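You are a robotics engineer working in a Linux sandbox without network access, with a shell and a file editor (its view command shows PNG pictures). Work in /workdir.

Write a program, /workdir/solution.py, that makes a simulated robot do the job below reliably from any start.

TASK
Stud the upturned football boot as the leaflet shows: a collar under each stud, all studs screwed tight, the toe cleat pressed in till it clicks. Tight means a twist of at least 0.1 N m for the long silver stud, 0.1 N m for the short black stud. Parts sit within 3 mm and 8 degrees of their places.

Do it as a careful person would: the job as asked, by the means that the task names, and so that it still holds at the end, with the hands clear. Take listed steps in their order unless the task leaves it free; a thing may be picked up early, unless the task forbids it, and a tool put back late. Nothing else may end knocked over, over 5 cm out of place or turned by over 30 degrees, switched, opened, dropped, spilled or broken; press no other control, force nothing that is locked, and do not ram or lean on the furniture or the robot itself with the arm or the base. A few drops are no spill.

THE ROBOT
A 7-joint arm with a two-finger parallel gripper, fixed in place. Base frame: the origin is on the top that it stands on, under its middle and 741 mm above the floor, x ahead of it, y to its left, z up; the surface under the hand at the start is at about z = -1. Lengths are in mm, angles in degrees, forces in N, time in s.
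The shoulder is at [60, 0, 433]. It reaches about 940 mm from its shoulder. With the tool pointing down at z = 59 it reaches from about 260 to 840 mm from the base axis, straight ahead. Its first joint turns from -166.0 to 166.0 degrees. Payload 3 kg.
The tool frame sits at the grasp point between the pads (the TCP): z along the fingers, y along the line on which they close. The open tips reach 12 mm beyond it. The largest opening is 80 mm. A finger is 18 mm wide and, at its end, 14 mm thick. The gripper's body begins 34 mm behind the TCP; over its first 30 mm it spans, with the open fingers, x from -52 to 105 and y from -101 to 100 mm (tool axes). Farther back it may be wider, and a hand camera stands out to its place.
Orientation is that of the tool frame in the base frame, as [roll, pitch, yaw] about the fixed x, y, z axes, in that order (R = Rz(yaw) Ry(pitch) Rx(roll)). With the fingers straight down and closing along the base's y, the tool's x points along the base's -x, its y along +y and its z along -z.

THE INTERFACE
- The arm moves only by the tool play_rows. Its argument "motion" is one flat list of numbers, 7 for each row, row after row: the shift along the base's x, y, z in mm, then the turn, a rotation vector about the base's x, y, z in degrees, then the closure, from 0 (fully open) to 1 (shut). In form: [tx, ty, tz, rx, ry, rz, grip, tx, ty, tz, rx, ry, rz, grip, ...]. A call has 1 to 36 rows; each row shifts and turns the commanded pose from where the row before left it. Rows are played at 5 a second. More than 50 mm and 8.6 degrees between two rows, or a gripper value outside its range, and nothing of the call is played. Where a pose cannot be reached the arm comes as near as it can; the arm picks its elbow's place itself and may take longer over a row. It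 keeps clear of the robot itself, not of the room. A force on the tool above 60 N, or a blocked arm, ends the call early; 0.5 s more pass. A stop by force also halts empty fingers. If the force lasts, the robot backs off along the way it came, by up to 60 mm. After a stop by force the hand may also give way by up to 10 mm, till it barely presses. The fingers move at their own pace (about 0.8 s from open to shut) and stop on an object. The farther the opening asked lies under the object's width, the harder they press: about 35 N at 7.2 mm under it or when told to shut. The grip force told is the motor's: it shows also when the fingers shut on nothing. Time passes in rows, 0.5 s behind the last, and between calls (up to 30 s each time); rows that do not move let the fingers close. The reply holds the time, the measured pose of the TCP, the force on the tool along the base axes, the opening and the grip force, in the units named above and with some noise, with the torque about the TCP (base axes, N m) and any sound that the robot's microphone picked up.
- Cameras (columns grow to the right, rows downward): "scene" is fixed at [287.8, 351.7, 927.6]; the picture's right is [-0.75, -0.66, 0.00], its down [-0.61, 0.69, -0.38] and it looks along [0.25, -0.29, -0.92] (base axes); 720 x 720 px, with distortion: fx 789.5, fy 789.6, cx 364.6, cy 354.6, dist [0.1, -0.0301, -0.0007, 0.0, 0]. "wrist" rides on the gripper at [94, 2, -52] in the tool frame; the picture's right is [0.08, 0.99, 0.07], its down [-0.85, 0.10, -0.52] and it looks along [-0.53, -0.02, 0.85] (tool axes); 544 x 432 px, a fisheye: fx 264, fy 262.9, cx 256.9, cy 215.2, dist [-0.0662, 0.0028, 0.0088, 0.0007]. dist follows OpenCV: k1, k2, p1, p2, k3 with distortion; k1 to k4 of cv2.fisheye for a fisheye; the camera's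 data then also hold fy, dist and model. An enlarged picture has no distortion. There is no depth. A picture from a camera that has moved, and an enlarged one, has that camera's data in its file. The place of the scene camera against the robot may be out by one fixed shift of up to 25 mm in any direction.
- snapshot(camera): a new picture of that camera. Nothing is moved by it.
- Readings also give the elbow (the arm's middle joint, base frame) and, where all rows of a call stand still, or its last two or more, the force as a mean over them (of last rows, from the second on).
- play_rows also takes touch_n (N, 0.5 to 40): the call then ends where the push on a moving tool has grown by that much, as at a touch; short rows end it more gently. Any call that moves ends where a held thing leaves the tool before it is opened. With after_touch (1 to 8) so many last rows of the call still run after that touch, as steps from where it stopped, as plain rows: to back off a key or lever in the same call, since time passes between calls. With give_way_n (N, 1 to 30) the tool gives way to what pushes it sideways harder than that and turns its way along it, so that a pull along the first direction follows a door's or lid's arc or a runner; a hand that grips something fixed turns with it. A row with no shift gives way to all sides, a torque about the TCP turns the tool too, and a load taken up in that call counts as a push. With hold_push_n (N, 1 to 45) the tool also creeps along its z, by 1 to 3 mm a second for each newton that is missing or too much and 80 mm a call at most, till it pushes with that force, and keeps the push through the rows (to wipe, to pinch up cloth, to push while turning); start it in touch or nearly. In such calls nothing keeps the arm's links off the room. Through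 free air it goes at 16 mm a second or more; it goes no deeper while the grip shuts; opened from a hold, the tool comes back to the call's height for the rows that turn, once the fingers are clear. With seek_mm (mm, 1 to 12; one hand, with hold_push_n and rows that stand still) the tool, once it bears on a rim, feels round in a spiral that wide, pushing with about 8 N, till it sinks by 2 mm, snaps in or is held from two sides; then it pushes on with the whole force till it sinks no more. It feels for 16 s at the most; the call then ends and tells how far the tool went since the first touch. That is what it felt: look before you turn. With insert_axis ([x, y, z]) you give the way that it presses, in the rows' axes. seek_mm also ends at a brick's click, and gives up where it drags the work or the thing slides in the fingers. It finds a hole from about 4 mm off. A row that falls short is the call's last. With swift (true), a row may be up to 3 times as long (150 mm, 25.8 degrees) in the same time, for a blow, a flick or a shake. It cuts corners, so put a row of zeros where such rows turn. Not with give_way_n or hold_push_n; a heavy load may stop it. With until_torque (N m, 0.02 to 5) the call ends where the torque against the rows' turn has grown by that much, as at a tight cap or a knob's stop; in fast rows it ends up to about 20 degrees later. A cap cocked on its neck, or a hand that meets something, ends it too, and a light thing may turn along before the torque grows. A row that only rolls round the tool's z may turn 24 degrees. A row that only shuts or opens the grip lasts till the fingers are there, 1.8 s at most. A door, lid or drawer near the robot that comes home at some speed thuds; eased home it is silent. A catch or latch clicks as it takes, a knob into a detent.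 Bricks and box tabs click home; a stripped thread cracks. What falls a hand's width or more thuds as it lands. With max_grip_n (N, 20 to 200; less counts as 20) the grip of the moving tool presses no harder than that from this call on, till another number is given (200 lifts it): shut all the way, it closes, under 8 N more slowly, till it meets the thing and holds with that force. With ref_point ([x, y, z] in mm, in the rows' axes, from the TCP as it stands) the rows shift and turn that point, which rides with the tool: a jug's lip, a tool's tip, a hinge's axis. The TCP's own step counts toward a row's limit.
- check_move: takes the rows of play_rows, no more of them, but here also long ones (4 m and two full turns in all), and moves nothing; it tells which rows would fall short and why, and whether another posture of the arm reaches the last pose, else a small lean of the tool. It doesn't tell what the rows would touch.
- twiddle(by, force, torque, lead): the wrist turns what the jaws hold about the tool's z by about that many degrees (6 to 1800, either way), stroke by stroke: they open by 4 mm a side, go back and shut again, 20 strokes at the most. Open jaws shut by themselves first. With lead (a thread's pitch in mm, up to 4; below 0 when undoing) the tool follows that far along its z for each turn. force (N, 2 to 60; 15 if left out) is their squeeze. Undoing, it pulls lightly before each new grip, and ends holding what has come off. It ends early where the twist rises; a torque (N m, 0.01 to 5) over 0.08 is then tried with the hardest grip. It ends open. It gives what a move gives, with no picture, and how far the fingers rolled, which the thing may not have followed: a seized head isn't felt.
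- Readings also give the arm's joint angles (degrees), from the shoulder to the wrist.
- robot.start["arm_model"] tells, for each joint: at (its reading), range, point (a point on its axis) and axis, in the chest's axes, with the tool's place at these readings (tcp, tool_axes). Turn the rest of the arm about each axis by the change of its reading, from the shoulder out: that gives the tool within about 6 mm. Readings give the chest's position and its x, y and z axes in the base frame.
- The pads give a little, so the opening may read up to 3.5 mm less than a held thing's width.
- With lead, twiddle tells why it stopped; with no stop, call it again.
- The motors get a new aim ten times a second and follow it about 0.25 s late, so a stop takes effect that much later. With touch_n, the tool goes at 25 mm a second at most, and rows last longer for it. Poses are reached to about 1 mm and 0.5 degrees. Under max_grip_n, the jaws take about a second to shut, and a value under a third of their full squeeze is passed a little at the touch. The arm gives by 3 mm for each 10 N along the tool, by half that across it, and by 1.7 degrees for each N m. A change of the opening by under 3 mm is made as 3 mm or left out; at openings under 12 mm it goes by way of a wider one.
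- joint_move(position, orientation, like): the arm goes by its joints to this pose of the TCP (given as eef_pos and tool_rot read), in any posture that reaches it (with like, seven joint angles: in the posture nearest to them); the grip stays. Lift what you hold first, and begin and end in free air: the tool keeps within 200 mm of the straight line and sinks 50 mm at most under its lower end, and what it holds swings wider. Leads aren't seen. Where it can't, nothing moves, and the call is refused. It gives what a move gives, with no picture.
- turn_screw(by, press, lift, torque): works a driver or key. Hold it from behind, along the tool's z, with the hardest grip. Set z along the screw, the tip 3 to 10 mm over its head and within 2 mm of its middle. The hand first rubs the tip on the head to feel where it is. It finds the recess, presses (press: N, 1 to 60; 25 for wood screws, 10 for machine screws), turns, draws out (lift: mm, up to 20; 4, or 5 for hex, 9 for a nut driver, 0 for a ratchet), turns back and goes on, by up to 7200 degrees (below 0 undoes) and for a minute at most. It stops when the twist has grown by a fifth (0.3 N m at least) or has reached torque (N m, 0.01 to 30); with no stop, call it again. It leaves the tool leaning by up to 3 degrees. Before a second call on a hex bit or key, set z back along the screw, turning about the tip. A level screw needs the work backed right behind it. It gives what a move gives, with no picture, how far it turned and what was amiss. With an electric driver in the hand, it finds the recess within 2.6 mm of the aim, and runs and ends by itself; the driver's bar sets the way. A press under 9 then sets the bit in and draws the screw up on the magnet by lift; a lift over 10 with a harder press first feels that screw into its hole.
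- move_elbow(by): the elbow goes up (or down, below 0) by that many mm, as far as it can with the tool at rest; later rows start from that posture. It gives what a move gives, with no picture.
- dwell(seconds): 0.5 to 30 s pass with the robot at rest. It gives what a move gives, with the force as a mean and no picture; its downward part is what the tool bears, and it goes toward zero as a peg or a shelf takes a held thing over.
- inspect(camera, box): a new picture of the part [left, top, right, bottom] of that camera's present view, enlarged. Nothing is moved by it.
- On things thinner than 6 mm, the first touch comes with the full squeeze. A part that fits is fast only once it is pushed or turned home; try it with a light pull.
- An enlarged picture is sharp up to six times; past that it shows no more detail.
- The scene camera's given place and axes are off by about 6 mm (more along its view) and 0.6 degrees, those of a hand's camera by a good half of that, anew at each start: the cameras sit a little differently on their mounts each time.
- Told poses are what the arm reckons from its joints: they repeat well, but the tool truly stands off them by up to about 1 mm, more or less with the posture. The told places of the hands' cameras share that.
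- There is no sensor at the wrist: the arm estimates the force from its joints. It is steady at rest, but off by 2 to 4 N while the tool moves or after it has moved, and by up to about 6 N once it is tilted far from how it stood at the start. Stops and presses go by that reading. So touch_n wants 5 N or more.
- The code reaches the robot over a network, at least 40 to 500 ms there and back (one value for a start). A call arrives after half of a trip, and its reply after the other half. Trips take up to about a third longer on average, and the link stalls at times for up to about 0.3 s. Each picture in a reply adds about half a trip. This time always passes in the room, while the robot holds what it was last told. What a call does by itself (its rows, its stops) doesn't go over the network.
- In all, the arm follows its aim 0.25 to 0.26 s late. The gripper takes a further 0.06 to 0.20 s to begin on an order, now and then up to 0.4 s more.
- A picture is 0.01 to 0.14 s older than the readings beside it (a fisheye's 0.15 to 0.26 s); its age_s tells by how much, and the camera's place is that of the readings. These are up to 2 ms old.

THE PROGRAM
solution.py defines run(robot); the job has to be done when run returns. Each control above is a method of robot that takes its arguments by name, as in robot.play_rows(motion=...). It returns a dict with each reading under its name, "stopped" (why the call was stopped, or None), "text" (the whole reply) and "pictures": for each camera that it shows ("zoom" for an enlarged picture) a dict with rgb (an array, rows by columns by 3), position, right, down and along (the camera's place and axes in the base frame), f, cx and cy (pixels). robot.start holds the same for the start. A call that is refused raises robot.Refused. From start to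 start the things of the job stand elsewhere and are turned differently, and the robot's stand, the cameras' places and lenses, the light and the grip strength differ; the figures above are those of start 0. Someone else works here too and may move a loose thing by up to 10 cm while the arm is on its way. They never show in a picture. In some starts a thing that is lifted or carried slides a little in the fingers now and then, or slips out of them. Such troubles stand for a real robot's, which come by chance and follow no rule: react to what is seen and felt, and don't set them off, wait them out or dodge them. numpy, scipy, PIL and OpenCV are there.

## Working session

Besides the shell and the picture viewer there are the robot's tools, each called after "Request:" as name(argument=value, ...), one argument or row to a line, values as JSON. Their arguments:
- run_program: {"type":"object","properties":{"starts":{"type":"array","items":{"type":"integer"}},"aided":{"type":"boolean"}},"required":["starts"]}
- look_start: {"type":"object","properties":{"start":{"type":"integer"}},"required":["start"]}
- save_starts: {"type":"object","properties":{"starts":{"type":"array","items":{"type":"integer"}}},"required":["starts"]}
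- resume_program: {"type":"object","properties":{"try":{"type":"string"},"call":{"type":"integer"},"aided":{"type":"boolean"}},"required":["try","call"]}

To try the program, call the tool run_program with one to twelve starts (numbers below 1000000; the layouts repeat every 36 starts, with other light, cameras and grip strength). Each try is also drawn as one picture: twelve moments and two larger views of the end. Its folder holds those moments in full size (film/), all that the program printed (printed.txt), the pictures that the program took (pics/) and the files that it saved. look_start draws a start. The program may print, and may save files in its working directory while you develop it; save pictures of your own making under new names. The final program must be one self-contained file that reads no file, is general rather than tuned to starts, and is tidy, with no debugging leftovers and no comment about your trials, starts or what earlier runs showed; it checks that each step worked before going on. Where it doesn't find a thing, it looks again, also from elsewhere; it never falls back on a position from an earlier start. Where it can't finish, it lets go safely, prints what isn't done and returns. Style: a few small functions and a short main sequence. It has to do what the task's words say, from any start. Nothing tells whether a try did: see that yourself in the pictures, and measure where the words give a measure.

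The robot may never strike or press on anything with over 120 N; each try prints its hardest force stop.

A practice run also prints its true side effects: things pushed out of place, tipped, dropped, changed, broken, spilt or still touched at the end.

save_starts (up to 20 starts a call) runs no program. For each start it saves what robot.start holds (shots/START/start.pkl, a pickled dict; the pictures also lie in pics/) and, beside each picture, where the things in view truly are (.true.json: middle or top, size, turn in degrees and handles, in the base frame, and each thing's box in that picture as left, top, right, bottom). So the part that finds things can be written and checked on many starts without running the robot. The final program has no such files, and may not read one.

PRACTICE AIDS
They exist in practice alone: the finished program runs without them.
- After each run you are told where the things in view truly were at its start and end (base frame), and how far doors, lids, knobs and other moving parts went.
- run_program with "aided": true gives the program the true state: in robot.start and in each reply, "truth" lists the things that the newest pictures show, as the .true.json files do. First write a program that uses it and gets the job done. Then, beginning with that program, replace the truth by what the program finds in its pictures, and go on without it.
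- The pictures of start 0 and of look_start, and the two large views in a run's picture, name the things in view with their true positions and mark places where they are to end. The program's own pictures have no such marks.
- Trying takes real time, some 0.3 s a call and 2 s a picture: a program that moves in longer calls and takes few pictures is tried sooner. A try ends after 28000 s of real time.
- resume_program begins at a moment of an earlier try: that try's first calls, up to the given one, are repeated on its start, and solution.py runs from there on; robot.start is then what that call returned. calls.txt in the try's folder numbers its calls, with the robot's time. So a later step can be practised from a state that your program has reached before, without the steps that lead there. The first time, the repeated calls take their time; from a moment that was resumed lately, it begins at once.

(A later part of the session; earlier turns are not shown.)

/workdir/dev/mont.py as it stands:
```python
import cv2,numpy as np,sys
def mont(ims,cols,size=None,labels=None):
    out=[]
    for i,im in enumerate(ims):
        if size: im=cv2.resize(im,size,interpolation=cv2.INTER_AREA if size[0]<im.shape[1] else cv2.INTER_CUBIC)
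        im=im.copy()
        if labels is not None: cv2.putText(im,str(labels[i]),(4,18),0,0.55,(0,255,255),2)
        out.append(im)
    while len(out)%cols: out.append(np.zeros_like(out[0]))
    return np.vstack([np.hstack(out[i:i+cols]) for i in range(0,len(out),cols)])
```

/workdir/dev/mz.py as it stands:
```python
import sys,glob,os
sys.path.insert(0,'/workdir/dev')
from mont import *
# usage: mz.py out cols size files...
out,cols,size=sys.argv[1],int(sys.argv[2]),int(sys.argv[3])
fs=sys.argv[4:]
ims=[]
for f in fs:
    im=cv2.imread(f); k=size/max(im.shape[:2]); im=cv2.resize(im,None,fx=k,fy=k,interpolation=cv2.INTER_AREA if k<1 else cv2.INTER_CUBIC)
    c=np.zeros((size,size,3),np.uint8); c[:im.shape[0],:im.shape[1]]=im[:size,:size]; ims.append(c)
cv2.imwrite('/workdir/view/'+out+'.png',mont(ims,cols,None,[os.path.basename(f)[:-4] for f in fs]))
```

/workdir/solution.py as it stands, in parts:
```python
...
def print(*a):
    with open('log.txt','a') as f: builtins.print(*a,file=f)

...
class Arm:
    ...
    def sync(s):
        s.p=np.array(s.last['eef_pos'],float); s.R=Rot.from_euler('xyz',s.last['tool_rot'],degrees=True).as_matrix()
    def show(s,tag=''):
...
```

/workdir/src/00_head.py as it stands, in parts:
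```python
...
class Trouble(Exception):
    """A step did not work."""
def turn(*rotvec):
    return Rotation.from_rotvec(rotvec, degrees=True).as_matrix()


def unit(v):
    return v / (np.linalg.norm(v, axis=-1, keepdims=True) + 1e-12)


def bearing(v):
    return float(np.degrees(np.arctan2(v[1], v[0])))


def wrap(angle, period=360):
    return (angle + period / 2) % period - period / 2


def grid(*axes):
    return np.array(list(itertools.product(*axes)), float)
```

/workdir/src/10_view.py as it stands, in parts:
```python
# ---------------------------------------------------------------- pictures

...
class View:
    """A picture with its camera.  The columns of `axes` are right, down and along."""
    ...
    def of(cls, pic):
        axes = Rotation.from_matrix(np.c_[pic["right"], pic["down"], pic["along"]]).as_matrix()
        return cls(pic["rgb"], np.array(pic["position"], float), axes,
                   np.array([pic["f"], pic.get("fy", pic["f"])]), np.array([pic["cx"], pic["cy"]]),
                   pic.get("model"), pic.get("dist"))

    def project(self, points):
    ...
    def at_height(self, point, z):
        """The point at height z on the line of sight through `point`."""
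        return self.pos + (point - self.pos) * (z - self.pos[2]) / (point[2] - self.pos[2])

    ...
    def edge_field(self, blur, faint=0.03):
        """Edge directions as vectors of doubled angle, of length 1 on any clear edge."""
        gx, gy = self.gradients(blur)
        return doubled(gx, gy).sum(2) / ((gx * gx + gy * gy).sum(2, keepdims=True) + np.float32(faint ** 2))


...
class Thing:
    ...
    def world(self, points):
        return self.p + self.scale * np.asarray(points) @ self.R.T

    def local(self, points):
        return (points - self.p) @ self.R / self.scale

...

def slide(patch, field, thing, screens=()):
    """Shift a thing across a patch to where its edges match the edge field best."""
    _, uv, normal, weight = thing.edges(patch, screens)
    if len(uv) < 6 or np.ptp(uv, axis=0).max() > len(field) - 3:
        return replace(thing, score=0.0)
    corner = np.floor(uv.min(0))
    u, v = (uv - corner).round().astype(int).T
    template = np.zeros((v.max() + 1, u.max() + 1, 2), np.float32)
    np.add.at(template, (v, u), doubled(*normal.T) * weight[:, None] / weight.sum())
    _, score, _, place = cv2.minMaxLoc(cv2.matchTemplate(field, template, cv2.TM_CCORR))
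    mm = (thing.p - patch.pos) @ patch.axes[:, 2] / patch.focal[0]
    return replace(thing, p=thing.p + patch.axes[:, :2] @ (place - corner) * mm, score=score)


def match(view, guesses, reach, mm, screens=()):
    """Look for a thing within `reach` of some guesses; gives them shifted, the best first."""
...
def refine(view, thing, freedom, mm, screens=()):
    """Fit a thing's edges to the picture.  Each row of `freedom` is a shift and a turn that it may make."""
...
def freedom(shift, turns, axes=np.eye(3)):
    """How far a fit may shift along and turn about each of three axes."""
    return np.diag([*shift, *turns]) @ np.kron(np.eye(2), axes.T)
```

View /workdir/view/a.png

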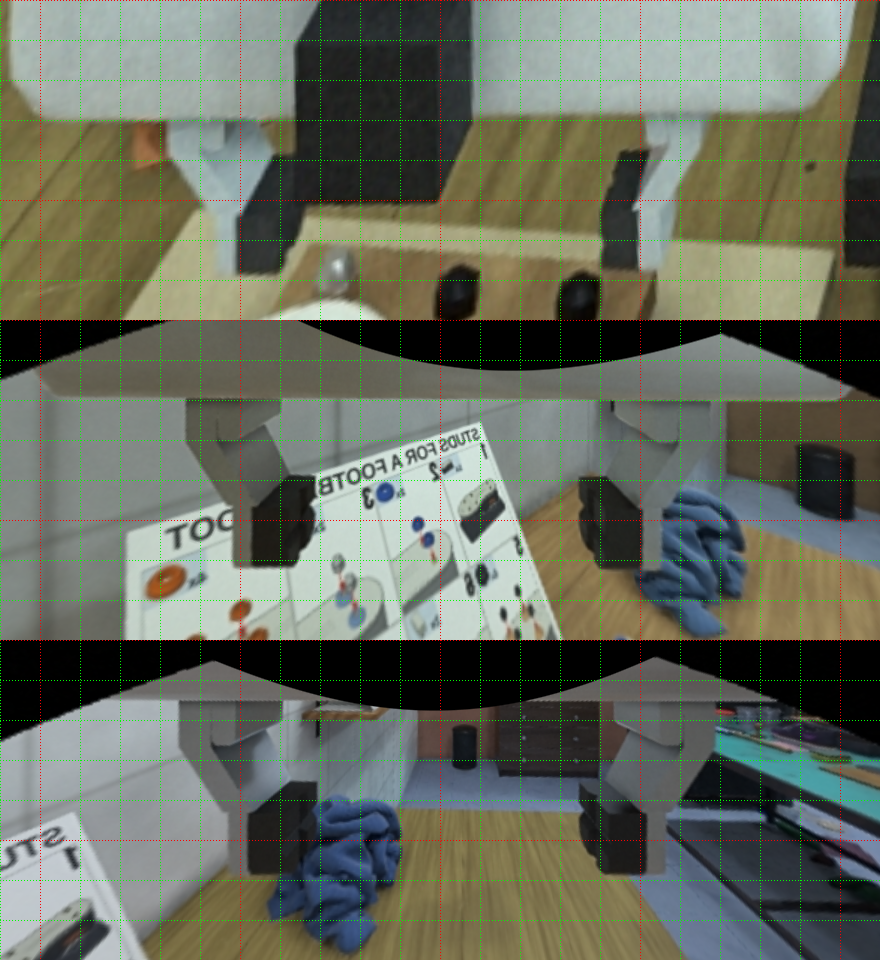

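```bash
cd /workdir && cat > src/25_arm.py <<'EOF'


# ---------------------------------------------------------------- the arm

SHOULDER = np.array([60.0, 0.0, 433.0])
TIP = 12.0


def tool_axes(heading, pitch=0.0):
    """Fingers down, the camera toward `heading`; a positive pitch raises the camera."""
    return turn(0, 0, heading) @ turn(0, -pitch, 0) @ np.diag([1, -1, -1])


def hand_at(p, R):
    return Thing("hand", np.asarray(p, float), R, 1.0)


def raised(thing, height):
    return replace(thing, p=thing.p + height * UP)


def to_polar(hand):
    """Azimuth, radius, height, two angles of lean, and the last joint's spin from the middle of its range."""
    azimuth = bearing(hand.p - SHOULDER)
    R = turn(0, 0, -azimuth) @ hand.R
    lean = unit(np.cross(R[:, 2], UP)) * (180 - hand.tilt)
    spin = wrap(225 - bearing(turn(*-lean) @ R[:, 0]))
    return np.array([azimuth, np.hypot(*(hand.p - SHOULDER)[:2]), hand.p[2], *lean[:2], spin])


def from_polar(azimuth, radius, z, lean_x, lean_y, spin):
    about = turn(0, 0, azimuth)
    return hand_at(SHOULDER * [1, 1, 0] + about @ [radius, 0, z], about @ turn(lean_x, lean_y, 0) @ tool_axes(225 - spin))


def stretch(hand):
    """The distance from shoulder to wrist that a pose asks for."""
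    flange = hand.world([0, 0, -207]) - SHOULDER
    return np.linalg.norm(flange - 88 * unit(flange - (flange @ hand.R[:, 2]) * hand.R[:, 2]))


def route(start, goal, height):
    """Poses up to a height, round the base and down again; near the base the hand leans out to spare the elbow."""
    corners = np.array([to_polar(hand) for hand in (start, start, goal, goal)])
    corners[1:3, 2] = max(height, start.p[2], goal.p[2])
    poses = []
    for a, b in zip(corners, corners[1:]):
        for q in np.linspace(a, b, int(np.linalg.norm((b - a) / [3, 35, 35, 5, 5, 7])) + 2)[1:]:
            while stretch(from_polar(*q)) < 250 and q[4] < 40:
                q[4] += 2
            poses.append(from_polar(*q))
    return poses[:-1] + [goal]


class Arm:
    def __init__(self, robot):
        self.robot, self.reply = robot, robot.start
        self.aim, self.gap = self.hand, self.opening
        view = View.of(robot.start["pictures"]["wrist"])
        self.lens = replace(view, pos=self.hand.local(view.pos), axes=self.hand.R.T @ view.axes)
        self.mount = np.zeros(6)

    @property
    def hand(self):
        return hand_at(self.reply["eef_pos"], Rotation.from_euler("xyz", self.reply["tool_rot"], True).as_matrix())

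    @property
    def opening(self):
        return self.reply["opening"]

    def play(self, steps, **options):
        """Play shifts and turns; tells whether they were stopped."""
        for i in range(0, len(steps), 36):
            motion = [float(x) for step in steps[i:i + 36] for x in (*step, max(0, 1 - self.gap / 80))]
            self.reply = self.robot.play_rows(motion=motion, **options)
            if self.reply["stopped"]:
                self.aim = self.hand
                return True
        return False

    def follow(self, poses, step=45, rest=0, **options):
        steps = []
        for pose in poses:
            move = np.r_[pose.p - self.aim.p, Rotation.from_matrix(pose.R @ self.aim.R.T).as_rotvec(True)]
            count = int(max(np.linalg.norm(move[:3]) / step, np.linalg.norm(move[3:]) / 8.4)) + 1
            steps += [move / count] * count
            self.aim = pose
        return self.play(steps + [np.zeros(6)] * rest, **options)

    def jaws(self, gap, force=20):
        self.gap = gap
        self.play([np.zeros(6)] * 2, max_grip_n=force)

    def look(self, point=None, half=30):
        """The wrist camera's picture, or an enlarged one of `half` mm to each side of a point."""
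        if point is None:
            return remount(View.of(self.robot.snapshot(camera="wrist")["pictures"]["wrist"]), self.mount)
        size = np.array(self.lens.rgb.shape[1::-1])
        spot = self.hand.local(point)
        reach = np.clip(self.lens.focal[0] * np.arctan(half / np.linalg.norm(spot - self.lens.pos)), 40, 170)
        middle = np.clip(self.lens.project(spot), reach, size - reach)
        reply = self.robot.inspect(camera="wrist", box=[int(x) for x in (*(middle - reach), *(middle + reach))])
        return remount(View.of(reply["pictures"]["zoom"]), self.mount)


def remount(view, change):
    return replace(view, pos=view.pos + view.axes @ change[:3], axes=view.axes @ turn(*change[3:]))
EOF
cat > src/30_find.py <<'EOF'


# ---------------------------------------------------------------- finding the boot

def spot_boot(view):
    """Search a whole picture for the sole."""
    middle = np.array([400.0, 0, -TABLE])
    patch = view.patch(middle, 560, 3, from_above=True)
    field = patch.edge_field(1.2, 0.1)
    boot = best(slide(patch, field, Thing("boot", middle, turn(0, 0, yaw), scale))
                for yaw, scale in grid(range(0, 360, 4), (0.91, 0.96, 1.01, 1.06, 1.11)))
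    return best(refine(view, replace(boot, p=view.at_height(boot.p, -TABLE * scale), scale=scale),
                       freedom([5, 5, 0], [0, 0, 3]), 1.2) for scale in np.arange(0.88, 1.13, 0.015))


def find_boot(arm):
    for azimuth in (None, 10, 55, -35, 90, -80):
        if azimuth is not None:
            arm.follow(route(arm.aim, from_polar(azimuth, 470, 420, 0, 0, 45), 420), rest=2)
        boot = spot_boot(arm.look())
        if boot.score > 0.6:
            return boot
    raise Trouble("the boot is nowhere to be seen")


def track_boot(view, boot, reach, turns=(0,)):
    boot = match(view, [replace(boot, R=turn(0, 0, yaw) @ boot.R) for yaw in turns], reach, 2)[0]
    return refine(view, boot, freedom([3, 3, 0], [0, 0, 2]), 0.8)


def landmarks(boot):
    inserts = [replace(boot, kind="insert", p=boot.world(site)) for site in HEEL + FOREFOOT]
    return inserts + [replace(boot, kind="holes", p=boot.world(TOE), R=turn(0, 0, 90) @ boot.R)]


def adjust(boot, sightings):
    """Solve for the camera's mount and the boot's pose and scale from sightings of the landmarks."""
    def changed(x):
        return replace(boot, p=boot.p + x[6:9], R=turn(0, 0, x[9]) @ boot.R, scale=boot.scale + x[10] / 100)

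    def misses(x):
        marks = landmarks(changed(x))
        return np.concatenate([x / [20, 20, 20, 3, 3, 3, 99, 99, 99, 99, 30]] + [
            (remount(view, x[:6]).project(marks[i].p) - uv) * np.linalg.norm(marks[i].p - view.pos) / view.focal
            for view, i, uv in sightings])

    x = least_squares(misses, np.zeros(11), loss="soft_l1", f_scale=0.2).x
    return x[:6], changed(x)


def calibrate(arm, boot):
    """View the sole from many sides to learn how the camera sits and just where the boot stands."""
    sightings = []
    arm.follow(route(arm.aim, from_polar(*to_polar(raised(boot, 220))[:3], 0, 0, 45), 340))
    for x, height, *angles in [(0, 190, 0, 0, 45), (0, 130, 0, 0, 135), (-70, 50, 0, 0, 135), (60, 50, 0, 0, 135),
                               (60, 50, 0, 0, 45), (0, 90, 0, 25, 45), (0, 100, 0, -15, 45), (-70, 50, 0, 0, -45),
                               (60, 50, 0, 0, -45), (60, 50, 0, 0, -135)]:
        hand = from_polar(*to_polar(replace(boot, p=boot.world([x, -10, height])))[:3], *angles)
        arm.follow(route(arm.aim, hand, 0), rest=3)
        view = arm.look(boot.world([x, 0, 0]), 75 if x else 160)
        seen = track_boot(view, boot, 30) if len(sightings) < 10 else boot
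        for i, mark in enumerate(landmarks(seen)):
            mark = refine(view, match(view, [mark], 4, 0.35)[0], freedom([1, 1, 0], [0, 0, 0]), 0.2)
            if mark.score > 0.45 and np.abs(view.project(mark.p) / len(view.rgb) - 0.5).max() < 0.45:
                sightings.append((remount(view, -arm.mount), i, view.project(mark.p)))
        arm.mount, boot = adjust(boot, sightings)
        note('calib', len(sightings), arm.mount, boot)
    if len(sightings) < 20:
        raise Trouble("the inserts cannot be made out")
    return boot
EOF
python3 - <<'EOF'
s=open('/workdir/src/10_view.py').read()
s=s.replace('''def slide(''','''def best(things):
    return max(things, key=lambda thing: thing.score)


def slide(''')
open('/workdir/src/10_view.py','w').write(s)
EOF
cat > dev/hook.py <<'EOF'


# ---- development hooks
import pickle, time, traceback
np.set_printoptions(precision=2, suppress=True, linewidth=200)
def _fmt(a):
    if isinstance(a, Thing): return f"<{a.kind} {np.round(a.p,2)} yaw {bearing(a.R[:,0]):.1f} tilt {a.tilt:.1f} s {a.scale:.4f} sc {a.score:.2f}>"
    if isinstance(a, float): return f"{a:.2f}"
    if isinstance(a, (list,tuple)): return '['+', '.join(_fmt(b) for b in a)+']'
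    return str(a)
def note(*a):
    with open('log.txt','a') as f: print(*map(_fmt,a),file=f)
def keep(name,obj):
    def plain(o):
        if isinstance(o,(Thing,View)): return dict(o.__dict__)
        if isinstance(o,(list,tuple)): return [plain(x) for x in o]
        if isinstance(o,dict): return {k:plain(x) for k,x in o.items()}
        return o
    pickle.dump(plain(obj),open(name+'.pkl','wb'))
class Spy:
    def __init__(s,r): s.r=r; s.start=r.start; s.Refused=r.Refused; s.n=0; s.truth=None
    def __getattr__(s,name):
        def call(**k):
            s.n+=1; L=getattr(s.r,name)(**k)
            if L.get('truth'): s.truth=L['truth']
            extra=[l.split('; the commanded')[0] for l in L['text'].split('\n') if not l.startswith(('joints allow','time','eef','tool_rot','wrist_','opening','finger_f','joint an','elbow','chest'))]
            o={a:b for a,b in k.items() if a!='motion'}
            if 'eef_pos' in L: note(f"  #{s.n} {name[:4]}{len(k.get('motion',[]))//7}",o or '','t',L['time'],*[str(L[q]).replace(' ','') for q in('eef_pos','tool_rot')],'F',str(L['wrist_force']).replace(' ',''),'Tz',L['wrist_torque'][2],'o',L['opening'],'q',str([round(q) for q in L['joint angles']]).replace(' ',''),*extra)
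            else: note(f"  #{s.n}",name,*(extra if name=='check_move' else []))
            return L
        return call
_run=run
def run(robot):
    t0=time.time()
    try: _run(Spy(robot))
    except Exception: note(traceback.format_exc()); raise
    finally: note('real',time.time()-t0,'cpu',time.process_time())
EOF
cat > dev/x1.py <<'EOF'


def run(robot):
    arm = Arm(robot)
    boot = calibrate(arm, find_boot(arm))
    views=[]
    for x,y in [(210,0),(30,130),(-210,130),(-260,-30)]:
        spot=boot.world([x,y,BOARD]); az,r=to_polar(replace(boot,p=spot))[:2]
        arm.follow(route(arm.aim, from_polar(az,np.clip(r,400,780),320,0,0,45),320),rest=3)
        views.append((arm.look(spot,170),robot.truth))
        if x==30: wide=arm.look()
    keep('survey',dict(boot=boot,mount=arm.mount,views=views,wide=wide))
EOF
cat > mk.sh <<'EOF'
#!/bin/bash
cd /workdir; cat src/*.py $1 dev/hook.py > solution.py; python3 -m py_compile solution.py && wc -l solution.py
EOF
chmod +x mk.sh; ./mk.sh dev/x1.py
```

```text
512 solution.py
```

Request:
run_program(
  starts=[0,3,7,17,20,28,33,21],
  aided=true,
)

```text
start 0: the program ran to its end; ended at 69 s after 31 calls; force stops 0; side effects: none; picture: runs/013_start0/film.png
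truly, at the start (base frame, mm): blue stud collar middle [757.0, 194.0, 14.0], turned 177.0 degrees; blue stud collar middle [691.0, 240.0, 14.0], turned 78.0 degrees; orange stud collar middle [676.0, 78.0, 3.0], turned 18.0 degrees; orange stud collar middle [710.0, 191.0, 14.0], turned -79.0 degrees; orange stud collar middle [740.0, 348.0, 3.0], turned -144.0 degrees; orange stud collar middle [633.0, 64.0, 14.0], turned -32.0 degrees; long silver stud middle [356.0, -55.0, 28.0], turned -57.0 degrees; long silver stud middle [388.0, -85.0, 28.0], turned -166.0 degrees; short black stud middle [386.0, -24.0, 26.0], turned -116.0 degrees; short black stud middle [417.0, -53.0, 26.0], turned -133.0 degrees; short black stud middle [325.0, -25.0, 26.0], turned 106.0 degrees; short black stud middle [355.0, 6.0, 26.0], turned 47.0 degrees; white toe cleat middle [583.0, 299.0, 24.0], turned 47.0 degrees; football boot stand middle [505.0, 102.0, 66.0], turned -133.0 degrees; studding board middle [505.0, 102.0, 11.0], turned -133.0 degrees; studding leaflet middle [691.0, -96.0, 132.0], turned -133.0 degrees
truly, at the end (base frame, mm): blue stud collar middle [757.0, 194.0, 14.0], turned 177.0 degrees; blue stud collar middle [691.0, 240.0, 14.0], turned 78.0 degrees; orange stud collar middle [676.0, 78.0, 3.0], turned 18.0 degrees; orange stud collar middle [710.0, 191.0, 14.0], turned -79.0 degrees; orange stud collar middle [740.0, 348.0, 3.0], turned -144.0 degrees; orange stud collar middle [633.0, 64.0, 14.0], turned -32.0 degrees; white toe cleat middle [583.0, 299.0, 24.0], turned 47.0 degrees; football boot stand middle [505.0, 102.0, 66.0], turned -133.0 degrees; blue work t-shirt middle [926.0, 368.0, 43.0], its own corners (two of the hem, then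 the upper outer ends) [[852.0, 427.0, 3.0], [947.0, 375.0, 1.0], [779.0, 330.0, 11.0], [917.0, 459.0, 0.0]], the middle of its top edge [984.0, 269.0, 3.0], 12% lying open; studding board middle [505.0, 102.0, 11.0], turned -133.0 degrees

start 3: the program ran to its end; ended at 64 s after 31 calls; force stops 0; side effects: none; picture: runs/013_start3/film.png
truly, at the start (base frame, mm): blue stud collar middle [443.0, 340.0, 7.0], turned -114.0 degrees; blue stud collar middle [296.0, 252.0, 7.0], turned -51.0 degrees; orange stud collar middle [324.0, 366.0, 7.0], turned 130.0 degrees; orange stud collar middle [263.0, 342.0, -5.0], turned 106.0 degrees; orange stud collar middle [595.0, 352.0, 7.0], turned 8.0 degrees; orange stud collar middle [310.0, 403.0, -5.0], turned 85.0 degrees; long silver stud middle [774.0, 241.0, 21.0], turned -131.0 degrees; long silver stud middle [730.0, 288.0, 21.0], turned 90.0 degrees; short black stud middle [729.0, 243.0, 19.0], turned 115.0 degrees; short black stud middle [727.0, 198.0, 19.0], turned -6.0 degrees; short black stud middle [772.0, 196.0, 19.0], turned 131.0 degrees; short black stud middle [775.0, 286.0, 19.0], turned -2.0 degrees; white toe cleat middle [340.0, 174.0, 18.0], turned 176.0 degrees; football boot stand middle [548.0, 249.0, 61.0], turned -2.0 degrees; studding board middle [548.0, 249.0, 4.0], turned -2.0 degrees; studding leaflet middle [510.0, 521.0, 124.0], turned 2.0 degrees
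truly, at the end (base frame, mm): blue stud collar middle [443.0, 340.0, 7.0], turned -114.0 degrees; blue stud collar middle [296.0, 252.0, 7.0], turned -51.0 degrees; orange stud collar middle [324.0, 366.0, 7.0], turned 130.0 degrees; orange stud collar middle [263.0, 342.0, -5.0], turned 106.0 degrees; orange stud collar middle [595.0, 352.0, 7.0], turned 8.0 degrees; orange stud collar middle [310.0, 403.0, -5.0], turned 85.0 degrees; long silver stud middle [774.0, 241.0, 21.0], turned -131.0 degrees; long silver stud middle [730.0, 288.0, 21.0], turned 90.0 degrees; short black stud middle [729.0, 243.0, 19.0], turned 115.0 degrees; short black stud middle [727.0, 198.0, 19.0], turned -6.0 degrees; short black stud middle [772.0, 196.0, 19.0], turned 131.0 degrees; short black stud middle [775.0, 286.0, 19.0], turned -2.0 degrees; white toe cleat middle [340.0, 174.0, 18.0], turned 176.0 degrees; football boot stand middle [548.0, 249.0, 61.0], turned -2.0 degrees; studding leaflet middle [510.0, 521.0, 124.0], turned 2.0 degrees; studding board middle [548.0, 249.0, 4.0], turned -2.0 degrees

start 7: the program ran to its end; ended at 70 s after 32 calls; force stops 0; side effects: none; picture: runs/013_start7/film.png
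truly, at the start (base frame, mm): blue stud collar middle [288.0, 522.0, 12.0], turned -147.0 degrees; blue stud collar middle [407.0, 246.0, 12.0], turned -119.0 degrees; orange stud collar middle [370.0, 391.0, 12.0], turned -8.0 degrees; orange stud collar middle [405.0, 556.0, 12.0], turned 118.0 degrees; orange stud collar middle [237.0, 638.0, -1.0], turned 44.0 degrees; orange stud collar middle [432.0, 444.0, -1.0], turned -111.0 degrees; long silver stud middle [314.0, -20.0, 16.0], turned -82.0 degrees; long silver stud middle [270.0, 63.0, 31.0], turned 119.0 degrees; short black stud middle [311.0, 47.0, 31.0], turned -132.0 degrees; short black stud middle [343.0, 60.0, 31.0], turned -88.0 degrees; short black stud middle [263.0, -12.0, 16.0], turned 135.0 degrees; short black stud middle [335.0, 15.0, 31.0], turned -123.0 degrees; white toe cleat middle [181.0, 500.0, 24.0], turned 90.0 degrees
truly, at the end (base frame, mm): blue stud collar middle [288.0, 522.0, 12.0], turned -147.0 degrees; blue stud collar middle [407.0, 246.0, 12.0], turned -119.0 degrees; orange stud collar middle [370.0, 391.0, 12.0], turned -8.0 degrees; orange stud collar middle [405.0, 556.0, 12.0], turned 118.0 degrees; orange stud collar middle [237.0, 638.0, -1.0], turned 44.0 degrees; orange stud collar middle [432.0, 444.0, -1.0], turned -111.0 degrees; white toe cleat middle [181.0, 500.0, 24.0], turned 90.0 degrees; blue work t-shirt middle [390.0, 760.0, 38.0], its own corners (two of the hem, then the upper outer ends) [[297.0, 750.0, -2.0], [401.0, 779.0, -4.0], [312.0, 630.0, 7.0], [321.0, 818.0, -4.0]], the middle of its top edge [501.0, 729.0, -1.0], 12% lying open; football boot stand middle [274.0, 282.0, 71.0], turned -89.0 degrees; studding board middle [276.0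, 275.0, 9.0], turned -89.0 degrees

start 17: the program ran to its end; ended at 61 s after 31 calls; force stops 0; side effects: none; picture: runs/013_start17/film.png
truly, at the start (base frame, mm): blue stud collar middle [393.0, -334.0, 7.0], turned 122.0 degrees; blue stud collar middle [636.0, -361.0, 2.0], turned 130.0 degrees; orange stud collar middle [657.0, -293.0, 7.0], turned -6.0 degrees; orange stud collar middle [698.0, -278.0, 7.0], turned 16.0 degrees; orange stud collar middle [775.0, -229.0, -5.0], turned -95.0 degrees; orange stud collar middle [593.0, -181.0, 7.0], turned 155.0 degrees; long silver stud middle [228.0, -213.0, 22.0], turned 134.0 degrees; long silver stud middle [182.0, -165.0, 22.0], turned 132.0 degrees; short black stud middle [181.0, -212.0, 20.0], turned -47.0 degrees; short black stud middle [227.0, -261.0, 20.0], turned 85.0 degrees; short black stud middle [229.0, -166.0, 20.0], turned -168.0 degrees; short black stud middle [180.0, -260.0, 20.0], turned 134.0 degrees; white toe cleat middle [635.0, -134.0, 19.0], turned -1.0 degrees; football boot stand middle [418.0, -217.0, 64.0], turned 179.0 degrees; studding board middle [418.0, -217.0, 4.0], turned 179.0 degrees
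truly, at the end (base frame, mm): blue stud collar middle [393.0, -334.0, 7.0], turned 122.0 degrees; blue stud collar middle [636.0, -361.0, 2.0], turned 130.0 degrees; orange stud collar middle [657.0, -293.0, 7.0], turned -6.0 degrees; orange stud collar middle [698.0, -278.0, 7.0], turned 16.0 degrees; orange stud collar middle [775.0, -229.0, -5.0], turned -95.0 degrees; orange stud collar middle [593.0, -181.0, 7.0], turned 155.0 degrees; long silver stud middle [228.0, -213.0, 22.0], turned 134.0 degrees; long silver stud middle [182.0, -165.0, 22.0], turned 132.0 degrees; short black stud middle [181.0, -212.0, 20.0], turned -47.0 degrees; short black stud middle [229.0, -166.0, 20.0], turned -168.0 degrees; white toe cleat middle [635.0, -134.0, 19.0], turned -1.0 degrees; football boot stand middle [418.0, -217.0, 64.0], turned 179.0 degrees; blue work t-shirt middle [898.0, -348.0, 35.0], its own corners (two of the hem, then the upper outer ends) [[892.0, -254.0, -5.0], [917.0, -359.0, -7.0], [771.0, -265.0, 3.0], [959.0, -281.0, -8.0]], the middle of its top edge [864.0, -458.0, -5.0], 12% lying open; studding board middle [418.0, -217.0, 4.0], turned 179.0 degrees

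start 20: the program ran to its end; ended at 78 s after 35 calls; force stops 0; side effects: none; picture: runs/013_start20/film.png
truly, at the start (base frame, mm): blue stud collar middle [393.0, 652.0, 4.0], turned 41.0 degrees; blue stud collar middle [315.0, 613.0, 10.0], turned 144.0 degrees; orange stud collar middle [326.0, 541.0, 10.0], turned -120.0 degrees; orange stud collar middle [391.0, 269.0, 10.0], turned 133.0 degrees; orange stud collar middle [298.0, 712.0, -3.0], turned -169.0 degrees; orange stud collar middle [395.0, 387.0, 10.0], turned -12.0 degrees; long silver stud middle [277.0, 127.0, 24.0], turned -56.0 degrees; long silver stud middle [324.0, 125.0, 24.0], turned 91.0 degrees; short black stud middle [280.0, 174.0, 22.0], turned -41.0 degrees; short black stud middle [327.0, 172.0, 22.0], turned -57.0 degrees; short black stud middle [230.0, 130.0, 22.0], turned 40.0 degrees; short black stud middle [233.0, 177.0, 22.0], turned -174.0 degrees; white toe cleat middle [217.0, 584.0, 21.0], turned 87.0 degrees; studding leaflet middle [565.0, 417.0, 126.0], turned -97.0 degrees; football boot stand middle [291.0, 364.0, 66.0], turned -93.0 degrees; studding board middle [291.0, 364.0, 6.0], turned -93.0 degrees
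truly, at the end (base frame, mm): blue stud collar middle [393.0, 652.0, 4.0], turned 41.0 degrees; blue stud collar middle [315.0, 613.0, 10.0], turned 144.0 degrees; orange stud collar middle [326.0, 541.0, 10.0], turned -120.0 degrees; orange stud collar middle [391.0, 269.0, 10.0], turned 133.0 degrees; orange stud collar middle [298.0, 712.0, -3.0], turned -169.0 degrees; orange stud collar middle [395.0, 387.0, 10.0], turned -12.0 degrees; long silver stud middle [324.0, 125.0, 24.0], turned 91.0 degrees; short black stud middle [327.0, 172.0, 22.0], turned -57.0 degrees; white toe cleat middle [217.0, 584.0, 21.0], turned 87.0 degrees; football boot stand middle [291.0, 364.0, 66.0], turned -93.0 degrees; blue work t-shirt middle [441.0, 839.0, 37.0], its own corners (two of the hem, then the upper outer ends) [[347.0, 836.0, -3.0], [452.0, 857.0, -5.0], [353.0, 715.0, 5.0], [376.0, 902.0, -6.0]], the middle of its top edge [549.0, 800.0, -3.0], 12% lying open; studding board middle [291.0, 364.0, 6.0], turned -93.0 degrees; studding leaflet middle [565.0, 417.0, 126.0], turned -97.0 degrees

start 28: the program ran to its end; ended at 62 s after 31 calls; force stops 0; side effects: none; picture: runs/013_start28/film.png
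truly, at the start (base frame, mm): blue stud collar middle [281.0, 409.0, 13.0], turned 153.0 degrees; blue stud collar middle [494.0, 418.0, 2.0], turned -44.0 degrees; orange stud collar middle [322.0, 265.0, 13.0], turned -76.0 degrees; orange stud collar middle [246.0, 375.0, 2.0], turned 29.0 degrees; orange stud collar middle [233.0, 278.0, 2.0], turned 51.0 degrees; orange stud collar middle [337.0, 433.0, 2.0], turned 44.0 degrees; long silver stud middle [743.0, 251.0, 27.0], turned -146.0 degrees; long silver stud middle [700.0, 256.0, 27.0], turned -76.0 degrees; short black stud middle [748.0, 295.0, 25.0], turned 37.0 degrees; short black stud middle [704.0, 300.0, 25.0], turned 142.0 degrees; short black stud middle [739.0, 208.0, 25.0], turned -118.0 degrees; short black stud middle [695.0, 212.0, 25.0], turned -126.0 degrees; white toe cleat middle [316.0, 213.0, 23.0], turned 174.0 degrees; studding leaflet middle [569.0, 541.0, 130.0], turned -5.0 degrees; blue work t-shirt middle [56.0, 443.0, 41.0], its own corners (two of the hem, then the upper outer ends) [[55.0, 349.0, 1.0], [38.0, 456.0, -1.0], [176.0, 350.0, 10.0], [-10.0, 381.0, -1.0]], the middle of its top edge [99.0, 550.0, 2.0], 12% lying open; football boot stand middle [524.0, 274.0, 65.0], turned -6.0 degrees
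truly, at the end (base frame, mm): blue stud collar middle [281.0, 409.0, 13.0], turned 153.0 degrees; blue stud collar middle [494.0, 418.0, 2.0], turned -44.0 degrees; orange stud collar middle [322.0, 265.0, 13.0], turned -76.0 degrees; orange stud collar middle [246.0, 375.0, 2.0], turned 29.0 degrees; orange stud collar middle [233.0, 278.0, 2.0], turned 51.0 degrees; orange stud collar middle [337.0, 433.0, 2.0], turned 44.0 degrees; long silver stud middle [743.0, 251.0, 27.0], turned -146.0 degrees; long silver stud middle [700.0, 256.0, 27.0], turned -76.0 degrees; short black stud middle [748.0, 295.0, 25.0], turned 37.0 degrees; short black stud middle [704.0, 300.0, 25.0], turned 142.0 degrees; short black stud middle [739.0, 208.0, 25.0], turned -118.0 degrees; short black stud middle [695.0, 212.0, 25.0], turned -126.0 degrees; white toe cleat middle [316.0, 213.0, 23.0], turned 174.0 degrees; football boot stand middle [524.0, 274.0, 65.0], turned -6.0 degrees; studding board middle [524.0, 274.0, 10.0], turned -6.0 degrees; blue work t-shirt middle [56.0, 443.0, 41.0], its own corners (two of the hem, then the upper outer ends) [[55.0, 349.0, 1.0], [38.0, 456.0, -1.0], [176.0, 350.0, 10.0], [-10.0, 381.0, -1.0]], the middle of its top edge [99.0, 550.0, 2.0], 12% lying open

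start 33: the program ran to its end; ended at 65 s after 31 calls; force stops 0; side effects: none; picture: runs/013_start33/film.png
truly, at the start (base frame, mm): blue stud collar middle [284.0, 283.0, 12.0], turned -163.0 degrees; blue stud collar middle [259.0, 388.0, 12.0], turned 108.0 degrees; orange stud collar middle [616.0, 426.0, 12.0], turned 175.0 degrees; orange stud collar middle [413.0, 392.0, 12.0], turned -21.0 degrees; orange stud collar middle [160.0, 267.0, -1.0], turned 54.0 degrees; orange stud collar middle [298.0, 408.0, 12.0], turned 70.0 degrees; long silver stud middle [730.0, 358.0, 27.0], turned -116.0 degrees; long silver stud middle [737.0, 260.0, 27.0], turned 3.0 degrees; short black stud middle [734.0, 310.0, 25.0], turned -54.0 degrees; short black stud middle [783.0, 313.0, 25.0], turned -61.0 degrees; short black stud middle [797.0, 284.0, 30.0], turned 49.0 degrees; short black stud middle [780.0, 362.0, 25.0], turned -79.0 degrees; white toe cleat middle [316.0, 190.0, 24.0], turned 8.0 degrees; football boot stand middle [529.0, 294.0, 71.0], turned 4.0 degrees; blue work t-shirt middle [45.0, 386.0, 38.0], its own corners (two of the hem, then the upper outer ends) [[59.0, 293.0, -2.0], [26.0, 395.0, -4.0], [179.0, 314.0, 7.0], [-10.0, 313.0, -4.0]], the middle of its top edge [70.0, 498.0, -1.0], 12% lying open; studding board middle [535.0, 296.0, 9.0], turned 4.0 degrees
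truly, at the end (base frame, mm): blue stud collar middle [284.0, 283.0, 12.0], turned -163.0 degrees; blue stud collar middle [259.0, 388.0, 12.0], turned 108.0 degrees; orange stud collar middle [616.0, 426.0, 12.0], turned 175.0 degrees; orange stud collar middle [413.0, 392.0, 12.0], turned -21.0 degrees; orange stud collar middle [160.0, 267.0, -1.0], turned 54.0 degrees; orange stud collar middle [298.0, 408.0, 12.0], turned 70.0 degrees; long silver stud middle [730.0, 358.0, 27.0], turned -116.0 degrees; long silver stud middle [737.0, 260.0, 27.0], turned 3.0 degrees; short black stud middle [734.0, 310.0, 25.0], turned -54.0 degrees; short black stud middle [783.0, 313.0, 25.0], turned -61.0 degrees; short black stud middle [797.0, 284.0, 30.0], turned 49.0 degrees; short black stud middle [780.0, 362.0, 25.0], turned -79.0 degrees; white toe cleat middle [316.0, 190.0, 24.0], turned 8.0 degrees; football boot stand middle [529.0, 294.0, 71.0], turned 4.0 degrees; blue work t-shirt middle [45.0, 386.0, 38.0], its own corners (two of the hem, then the upper outer ends) [[59.0, 293.0, -2.0], [26.0, 395.0, -4.0], [179.0, 314.0, 7.0], [-10.0, 313.0, -4.0]], the middle of its top edge [70.0, 498.0, -1.0], 12% lying open; studding board middle [535.0, 296.0, 9.0], turned 4.0 degrees

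start 21: the program ran to its end; ended at 71 s after 31 calls; force stops 0; side effects: none; picture: runs/013_start21/film.png
truly, at the start (base frame, mm): blue stud collar middle [652.0, 253.0, 13.0], turned 132.0 degrees; blue stud collar middle [582.0, 338.0, 13.0], turned -76.0 degrees; orange stud collar middle [577.0, 70.0, 2.0], turned 115.0 degrees; orange stud collar middle [749.0, 257.0, 2.0], turned -56.0 degrees; orange stud collar middle [702.0, 425.0, 2.0], turned 40.0 degrees; orange stud collar middle [735.0, 207.0, 2.0], turned 23.0 degrees; long silver stud middle [369.0, 1.0, 27.0], turned 106.0 degrees; long silver stud middle [338.0, 32.0, 27.0], turned 32.0 degrees; short black stud middle [307.0, 62.0, 25.0], turned -7.0 degrees; short black stud middle [307.0, 1.0, 25.0], turned 4.0 degrees; short black stud middle [276.0, 31.0, 25.0], turned 74.0 degrees; short black stud middle [338.0, -30.0, 25.0], turned -3.0 degrees; white toe cleat middle [543.0, 354.0, 24.0], turned -136.0 degrees; football boot stand middle [461.0, 156.0, 65.0], turned -135.0 degrees; studding board middle [461.0, 156.0, 11.0], turned -135.0 degrees; studding leaflet middle [653.0, -34.0, 131.0], turned -135.0 degrees
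truly, at the end (base frame, mm): blue stud collar middle [652.0, 253.0, 13.0], turned 132.0 degrees; blue stud collar middle [582.0, 338.0, 13.0], turned -76.0 degrees; orange stud collar middle [577.0, 70.0, 2.0], turned 115.0 degrees; orange stud collar middle [749.0, 257.0, 2.0], turned -56.0 degrees; orange stud collar middle [702.0, 425.0, 2.0], turned 40.0 degrees; orange stud collar middle [735.0, 207.0, 2.0], turned 23.0 degrees; short black stud middle [307.0, 62.0, 25.0], turned -7.0 degrees; short black stud middle [307.0, 1.0, 25.0], turned 4.0 degrees; short black stud middle [276.0, 31.0, 25.0], turned 74.0 degrees; short black stud middle [338.0, -30.0, 25.0], turned -3.0 degrees; white toe cleat middle [543.0, 354.0, 24.0], turned -136.0 degrees; football boot stand middle [461.0, 156.0, 65.0], turned -135.0 degrees; blue work t-shirt middle [887.0, 414.0, 42.0], its own corners (two of the hem, then the upper outer ends) [[814.0, 474.0, 2.0], [908.0, 420.0, 0.0], [739.0, 379.0, 10.0], [880.0, 504.0, -1.0]], the middle of its top edge [943.0, 314.0, 3.0], 12% lying open; studding board middle [461.0, 156.0, 11.0], turned -135.0 degrees; studding leaflet middle [653.0, -34.0, 131.0], turned -135.0 degrees
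```

```bash
cd /workdir; for d in runs/013*; do echo $d $(grep calib $d/log.txt | tail -1) $(tail -1 $d/log.txt); done; grep -v 'inspect' runs/013_start17/log.txt | cut -c1-200
```

```text
runs/013_start0 calib 56 [-2.02 0.66 -3.06 -0.3 0.02 -0.06] <boot [505.71 101.67 116.61] yaw -133.8 tilt 0.0 s 0.9357 sc 0.89> real 62.44 cpu 7.09
runs/013_start17 calib 53 [-2.67 1.45 -0.27 0.24 0.14 0.01] <boot [ 417.92 -216.71 118.56] yaw 178.7 tilt 0.0 s 1.0257 sc 0.64> real 57.03 cpu 7.35
runs/013_start20 calib 55 [-1.68 2.18 6.51 0.52 0.14 -0.02] <boot [290.8 363.9 120.61] yaw -93.7 tilt 0.0 s 1.0231 sc 0.94> real 84.33 cpu 16.73
runs/013_start21 calib 50 [ 0.61 3.9 -2.08 -0.49 -0.13 0.31] <boot [460.51 155.88 118.32] yaw -135.0 tilt 0.0 s 0.9426 sc 0.87> real 61.94 cpu 7.35
runs/013_start28 calib 55 [ 0.75 -0.27 -2.06 -0.14 0.34 -0.12] <boot [524.06 272.66 115.69] yaw -6.1 tilt 0.0 s 0.9534 sc 0.83> real 61.67 cpu 7.28
runs/013_start3 calib 47 [ 0.59 68.66 -88.6 0.38 -0.61 -0.38] <boot [548.4 249.63 227.39] yaw -2.4 tilt 0.0 s 0.9769 sc 0.85> real 59.03 cpu 8.76
runs/013_start33 calib 45 [ 4.78 0.24 2.17 -0.19 0.46 0.1 ] <boot [527.83 293.97 129.01] yaw 3.2 tilt 0.0 s 1.0710 sc 0.84> real 63.45 cpu 7.50
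runs/013_start7 calib 54 [-2.06 -0.09 -0.34 0.3 -0.43 -0.63] <boot [273.46 282.62 130.09] yaw -89.5 tilt 0.0 s 1.0808 sc 0.66> real 65.17 cpu 7.37
  #1 snapshot
  #2 play18  t 8.90 [416.3,-205.1,343.7] [179.9,-0.1,150.3] F [1.0,-0.4,-0.9] Tz 0.00 o 80.00 q [-13,-17,-17,150,-7,46,5]
  #3 play6  t 10.70 [416.3,-194.7,313.6] [179.9,-0.1,151.3] F [0.5,-0.6,-0.5] Tz -0.03 o 80.00 q [-12,-14,-17,153,-6,41,4] mean force: [0.54, -0.89, -0.78]
calib 7 [ 0.27 -0.02 -0.2   0.36  0.15  0.1 ] <boot [ 414.61 -210.84  126.8 ] yaw 178.6 tilt 0.0 s 0.9860 sc 0.64>
  #5 play19  t 15.30 [415.0,-201.5,255.1] [-180.0,0.0,60.4] F [-1.2,-0.2,-0.9] Tz -0.03 o 80.00 q [-24,-4,-6,155,-1,30,91] mean force: [-1.07, -0.06, -1.18]
calib 14 [-1.32  1.08 -0.26  0.16 -0.13 -0.04] <boot [ 418.18 -216.87  118.2 ] yaw 178.6 tilt 0.0 s 1.0273 sc 0.64>
  #7 play10  t 18.20 [490.8,-208.8,169.5] [180.0,0.3,64.2] F [0.2,-1.2,-0.1] Tz 0.03 o 80.00 q [-22,18,-4,141,2,21,88] mean force: [0.4, -1.25, -0.3]
calib 16 [-1.33  0.76 -0.19  0.15 -0.18  0.15] <boot [ 418.12 -216.9   117.53] yaw 178.4 tilt 0.0 s 1.0295 sc 0.64>
  #9 play10  t 20.90 [356.5,-205.8,168.7] [-179.9,0.1,55.5] F [0.5,-0.4,0.2] Tz -0.06 o 80.00 q [-25,7,-8,162,5,11,87] mean force: [0.63, -0.4, -0.12]
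calib 21 [-2.57  1.11 -0.37  0.12  0.19 -0.12] <boot [ 418.32 -216.71  118.9 ] yaw 178.8 tilt 0.0 s 1.0250 sc 0.64>
  #11 play18  t 25.30 [357.0,-205.5,170.0] [-180.0,0.0,145.3] F [-1.5,-1.2,0.0] Tz -0.05 o 80.00 q [-39,6,3,162,-2,11,2] mean force: [-1.51, -1.19, 0.06]
calib 27 [-2.69  1.84 -0.69  0.24  0.15  0.01] <boot [ 418.04 -216.77  119.22] yaw 178.7 tilt 0.0 s 1.0254 sc 0.64>
  #13 play12  t 28.50 [418.3,-206.6,210.9] [-179.9,-25.0,149.9] F [0.2,-0.1,-0.3] Tz -0.10 o 80.00 q [-39,13,9,136,-2,56,2] mean force: [0.14, 0.15, -0.21]
calib 34 [-2.62  1.76 -0.63  0.23  0.14 -0.  ] <boot [ 418.05 -216.8   119.09] yaw 178.7 tilt 0.0 s 1.0251 sc 0.64>
  #15 play14  t 32.20 [417.9,-206.2,221.9] [-179.9,15.0,149.9] F [-1.2,-1.3,-0.3] Tz 0.06 o 80.00 q [-39,2,8,163,-5,1,4] mean force: [-1.14, -1.14, -0.09]
calib 41 [-2.91  1.72 -0.15  0.29  0.2  -0.05] <boot [ 417.93 -216.79  118.64] yaw 178.8 tilt 0.0 s 1.0246 sc 0.64>
  #17 play20  t 37.00 [489.6,-208.4,169.6] [180.0,0.0,-115.9] F [-0.6,-0.7,0.2] Tz -0.06 o 80.00 q [-43,19,15,141,-13,21,-80] mean force: [-0.48, -0.44, 0.16]
calib 43 [-2.83  1.7  -0.16  0.28  0.19 -0.04] <boot [ 417.98 -216.8   118.62] yaw 178.7 tilt 0.0 s 1.0249 sc 0.64>
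  #19 play10  t 39.90 [356.5,-205.5,169.5] [-179.8,0.0,-124.7] F [-0.1,-1.2,0.3] Tz -0.06 o 80.00 q [-50,7,14,162,-8,11,-84] mean force: [-0.4, -1.25, 0.28]
calib 48 [-2.87  1.52 -0.26  0.26  0.18 -0.01] <boot [ 417.91 -216.78  118.53] yaw 178.7 tilt 0.0 s 1.0257 sc 0.64>
  #21 play18  t 44.30 [356.7,-205.2,169.7] [-179.9,-0.2,-34.8] F [-0.7,0.4,-0.2] Tz -0.09 o 80.00 q [-70,8,30,162,-20,12,-166] mean force: [-0.5, 0.09, -0.17]
calib 53 [-2.67  1.45 -0.27  0.24  0.14  0.01] <boot [ 417.92 -216.71  118.56] yaw 178.7 tilt 0.0 s 1.0257 sc 0.64>
  #23 play36  t 52.40 [283.8,-332.6,319.7] [180.0,0.1,123.7] F [-0.7,-1.0,-1.7] Tz -0.13 o 80.00 q [-119,-33,65,151,39,51,-29] mean force: [-0.82, -1.03, -1.75]
  #25 play9  t 54.80 [384.0,-350.2,319.2] [179.9,0.1,132.5] F [0.5,-0.2,-2.2] Tz -0.10 o 80.00 q [-132,-24,84,138,33,49,-24] mean force: [0.83, 0.0, -2.12]
  #27 snapshot
  #28 play13  t 58.10 [629.7,-354.9,319.3] [179.8,-0.1,147.9] F [0.4,-0.6,0.0] Tz 0.02 o 80.00 q [-162,-49,115,94,47,69,-26] mean force: [0.85, -0.58, 0.04]
  #30 play10  t 60.80 [685.3,-192.4,319.6] [180.0,-0.1,162.5] F [-1.2,0.1,-1.2] Tz -0.02 o 80.00 q [-146,-45,116,99,44,66,-25] mean force: [-1.18, 0.17, -1.1]
real 57.03 cpu 7.35
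```

```bash
cd /workdir && grep calib runs/013_start3/log.txt | cut -c1-200; python3 dev/mz.py a 5 380 runs/013_start3/pics/0{04,06,08,10,14}_zoom.png runs/013_start7/pics/0{25,27,30,32}_zoom.png runs/013_start7/pics/028_wrist.png runs/013_start28/pics/0{24,26,29,31}_zoom.png runs/013_start28/pics/027_wrist.png
```

```text
calib 7 [ 0.07  0.36 -0.78  0.46  0.17  0.11] <boot [523.86 234.6  177.28] yaw -2.4 tilt 0.0 s 0.7281 sc 0.85>
calib 14 [ 1.3  24.45 -7.16  2.23  0.07 -0.03] <boot [545.45 248.33 152.87] yaw -2.7 tilt 0.0 s 0.8851 sc 0.85>
calib 20 [  1.54  22.06 -19.     1.35  -0.08  -1.12] <boot [547.31 249.17 143.53] yaw -1.7 tilt 0.0 s 0.9656 sc 0.85>
calib 25 [  2.9   26.   -30.87   0.67  -0.82  -0.25] <boot [547.98 249.01 154.73] yaw -2.8 tilt 0.0 s 0.9776 sc 0.85>
calib 30 [  2.23  37.54 -47.21   0.49  -0.74  -0.29] <boot [548.1  249.28 175.32] yaw -2.7 tilt 0.0 s 0.9779 sc 0.85>
calib 30 [  2.01  41.98 -53.11   0.5   -0.75  -0.27] <boot [548.11 249.27 182.66] yaw -2.7 tilt 0.0 s 0.9780 sc 0.85>
calib 30 [  1.91  44.06 -55.87   0.5   -0.76  -0.27] <boot [548.12 249.27 186.1 ] yaw -2.7 tilt 0.0 s 0.9781 sc 0.85>
calib 33 [  1.72  48.37 -61.46   0.47  -0.74  -0.3 ] <boot [548.23 249.27 193.37] yaw -2.6 tilt 0.0 s 0.9770 sc 0.85>
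calib 40 [  1.17  59.68 -77.24   0.38  -0.73  -0.28] <boot [548.47 249.42 212.4 ] yaw -2.6 tilt 0.0 s 0.9791 sc 0.85>
calib 47 [  0.59  68.66 -88.6    0.38  -0.61  -0.38] <boot [548.4  249.63 227.39] yaw -2.4 tilt 0.0 s 0.9769 sc 0.85>[ WARN:0@0.007] global loadsave.cpp:275 findDecoder imread_('runs/013_start3/pics/004_zoom.png'): can't open/read file: check file path/integrity
Traceback (most recent call last):
  File "/workdir/dev/mz.py", line 9, in <module>
    im=cv2.imread(f); k=size/max(im.shape[:2]); im=cv2.resize(im,None,fx=k,fy=k,interpolation=cv2.INTER_AREA if k<1 else cv2.INTER_CUBIC)
                                 ^^^^^^^^
AttributeError: 'NoneType' object has no attribute 'shape'
```

View /workdir/view/a.png

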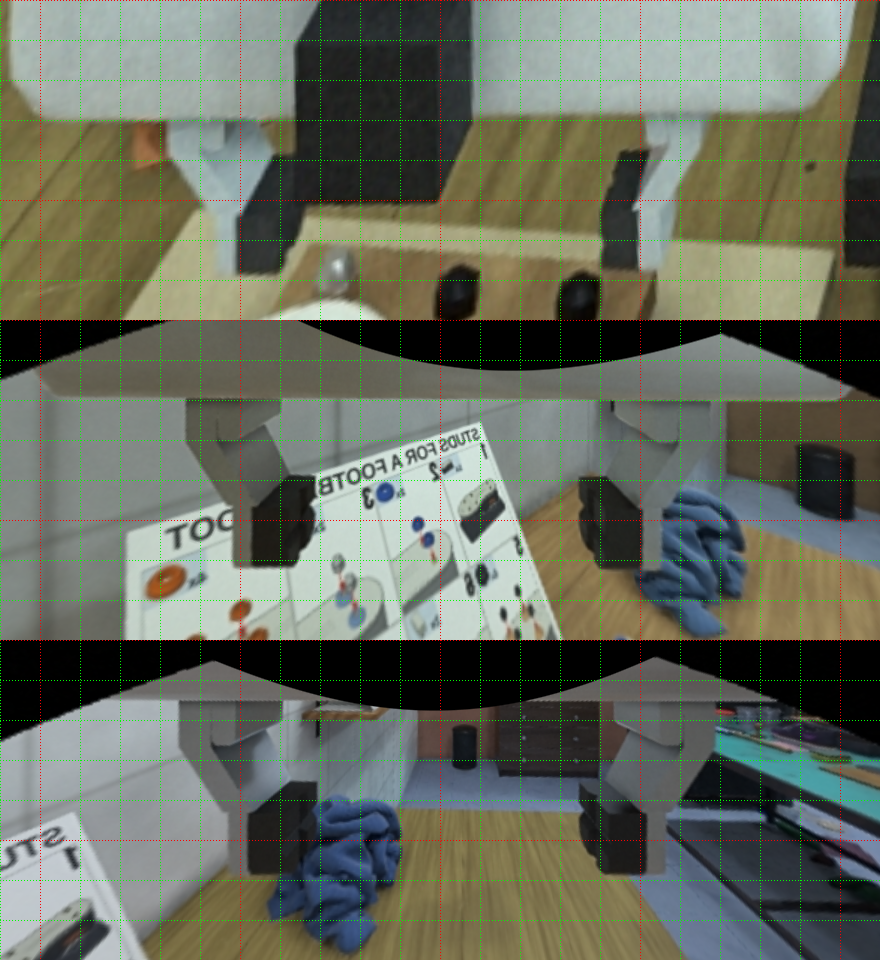

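```bash
cd /workdir && python3 - <<'EOF'
s=open('src/30_find.py').read()
a=s.index('    def misses(x):'); b=s.index('    return x[:6], changed(x)')
s=s[:a]+'''    def misses(x):
        marks = landmarks(changed(x))
        miss = np.ravel([(remount(view, x[:6]).project(marks[i].p) - uv) / view.focal
                         * np.linalg.norm(marks[i].p - view.pos) / 0.2 for view, i, uv in sightings])
        return np.r_[miss / (1 + miss ** 2) ** 0.25, x / [4, 4, 5, 0.5, 0.5, 0.5, 30, 30, 10, 10, 3]]

    x = least_squares(misses, np.zeros(11)).x
'''+s[b:]
s=s.replace('''def calibrate(arm, boot):''','''def calibrate(arm, guess):''').replace('''    sightings = []
    arm.follow''','''    boot, sightings = guess, []
    arm.follow''').replace('adjust(boot, sightings)\n        note','adjust(guess, sightings)\n        note')
open('src/30_find.py','w').write(s)
EOF
python3 dev/mz.py a 4 480 $(for s in 7 28 20; do ls runs/013_start$s/pics/*zoom.png | tail -4; done)
```

```text
(no output)
```

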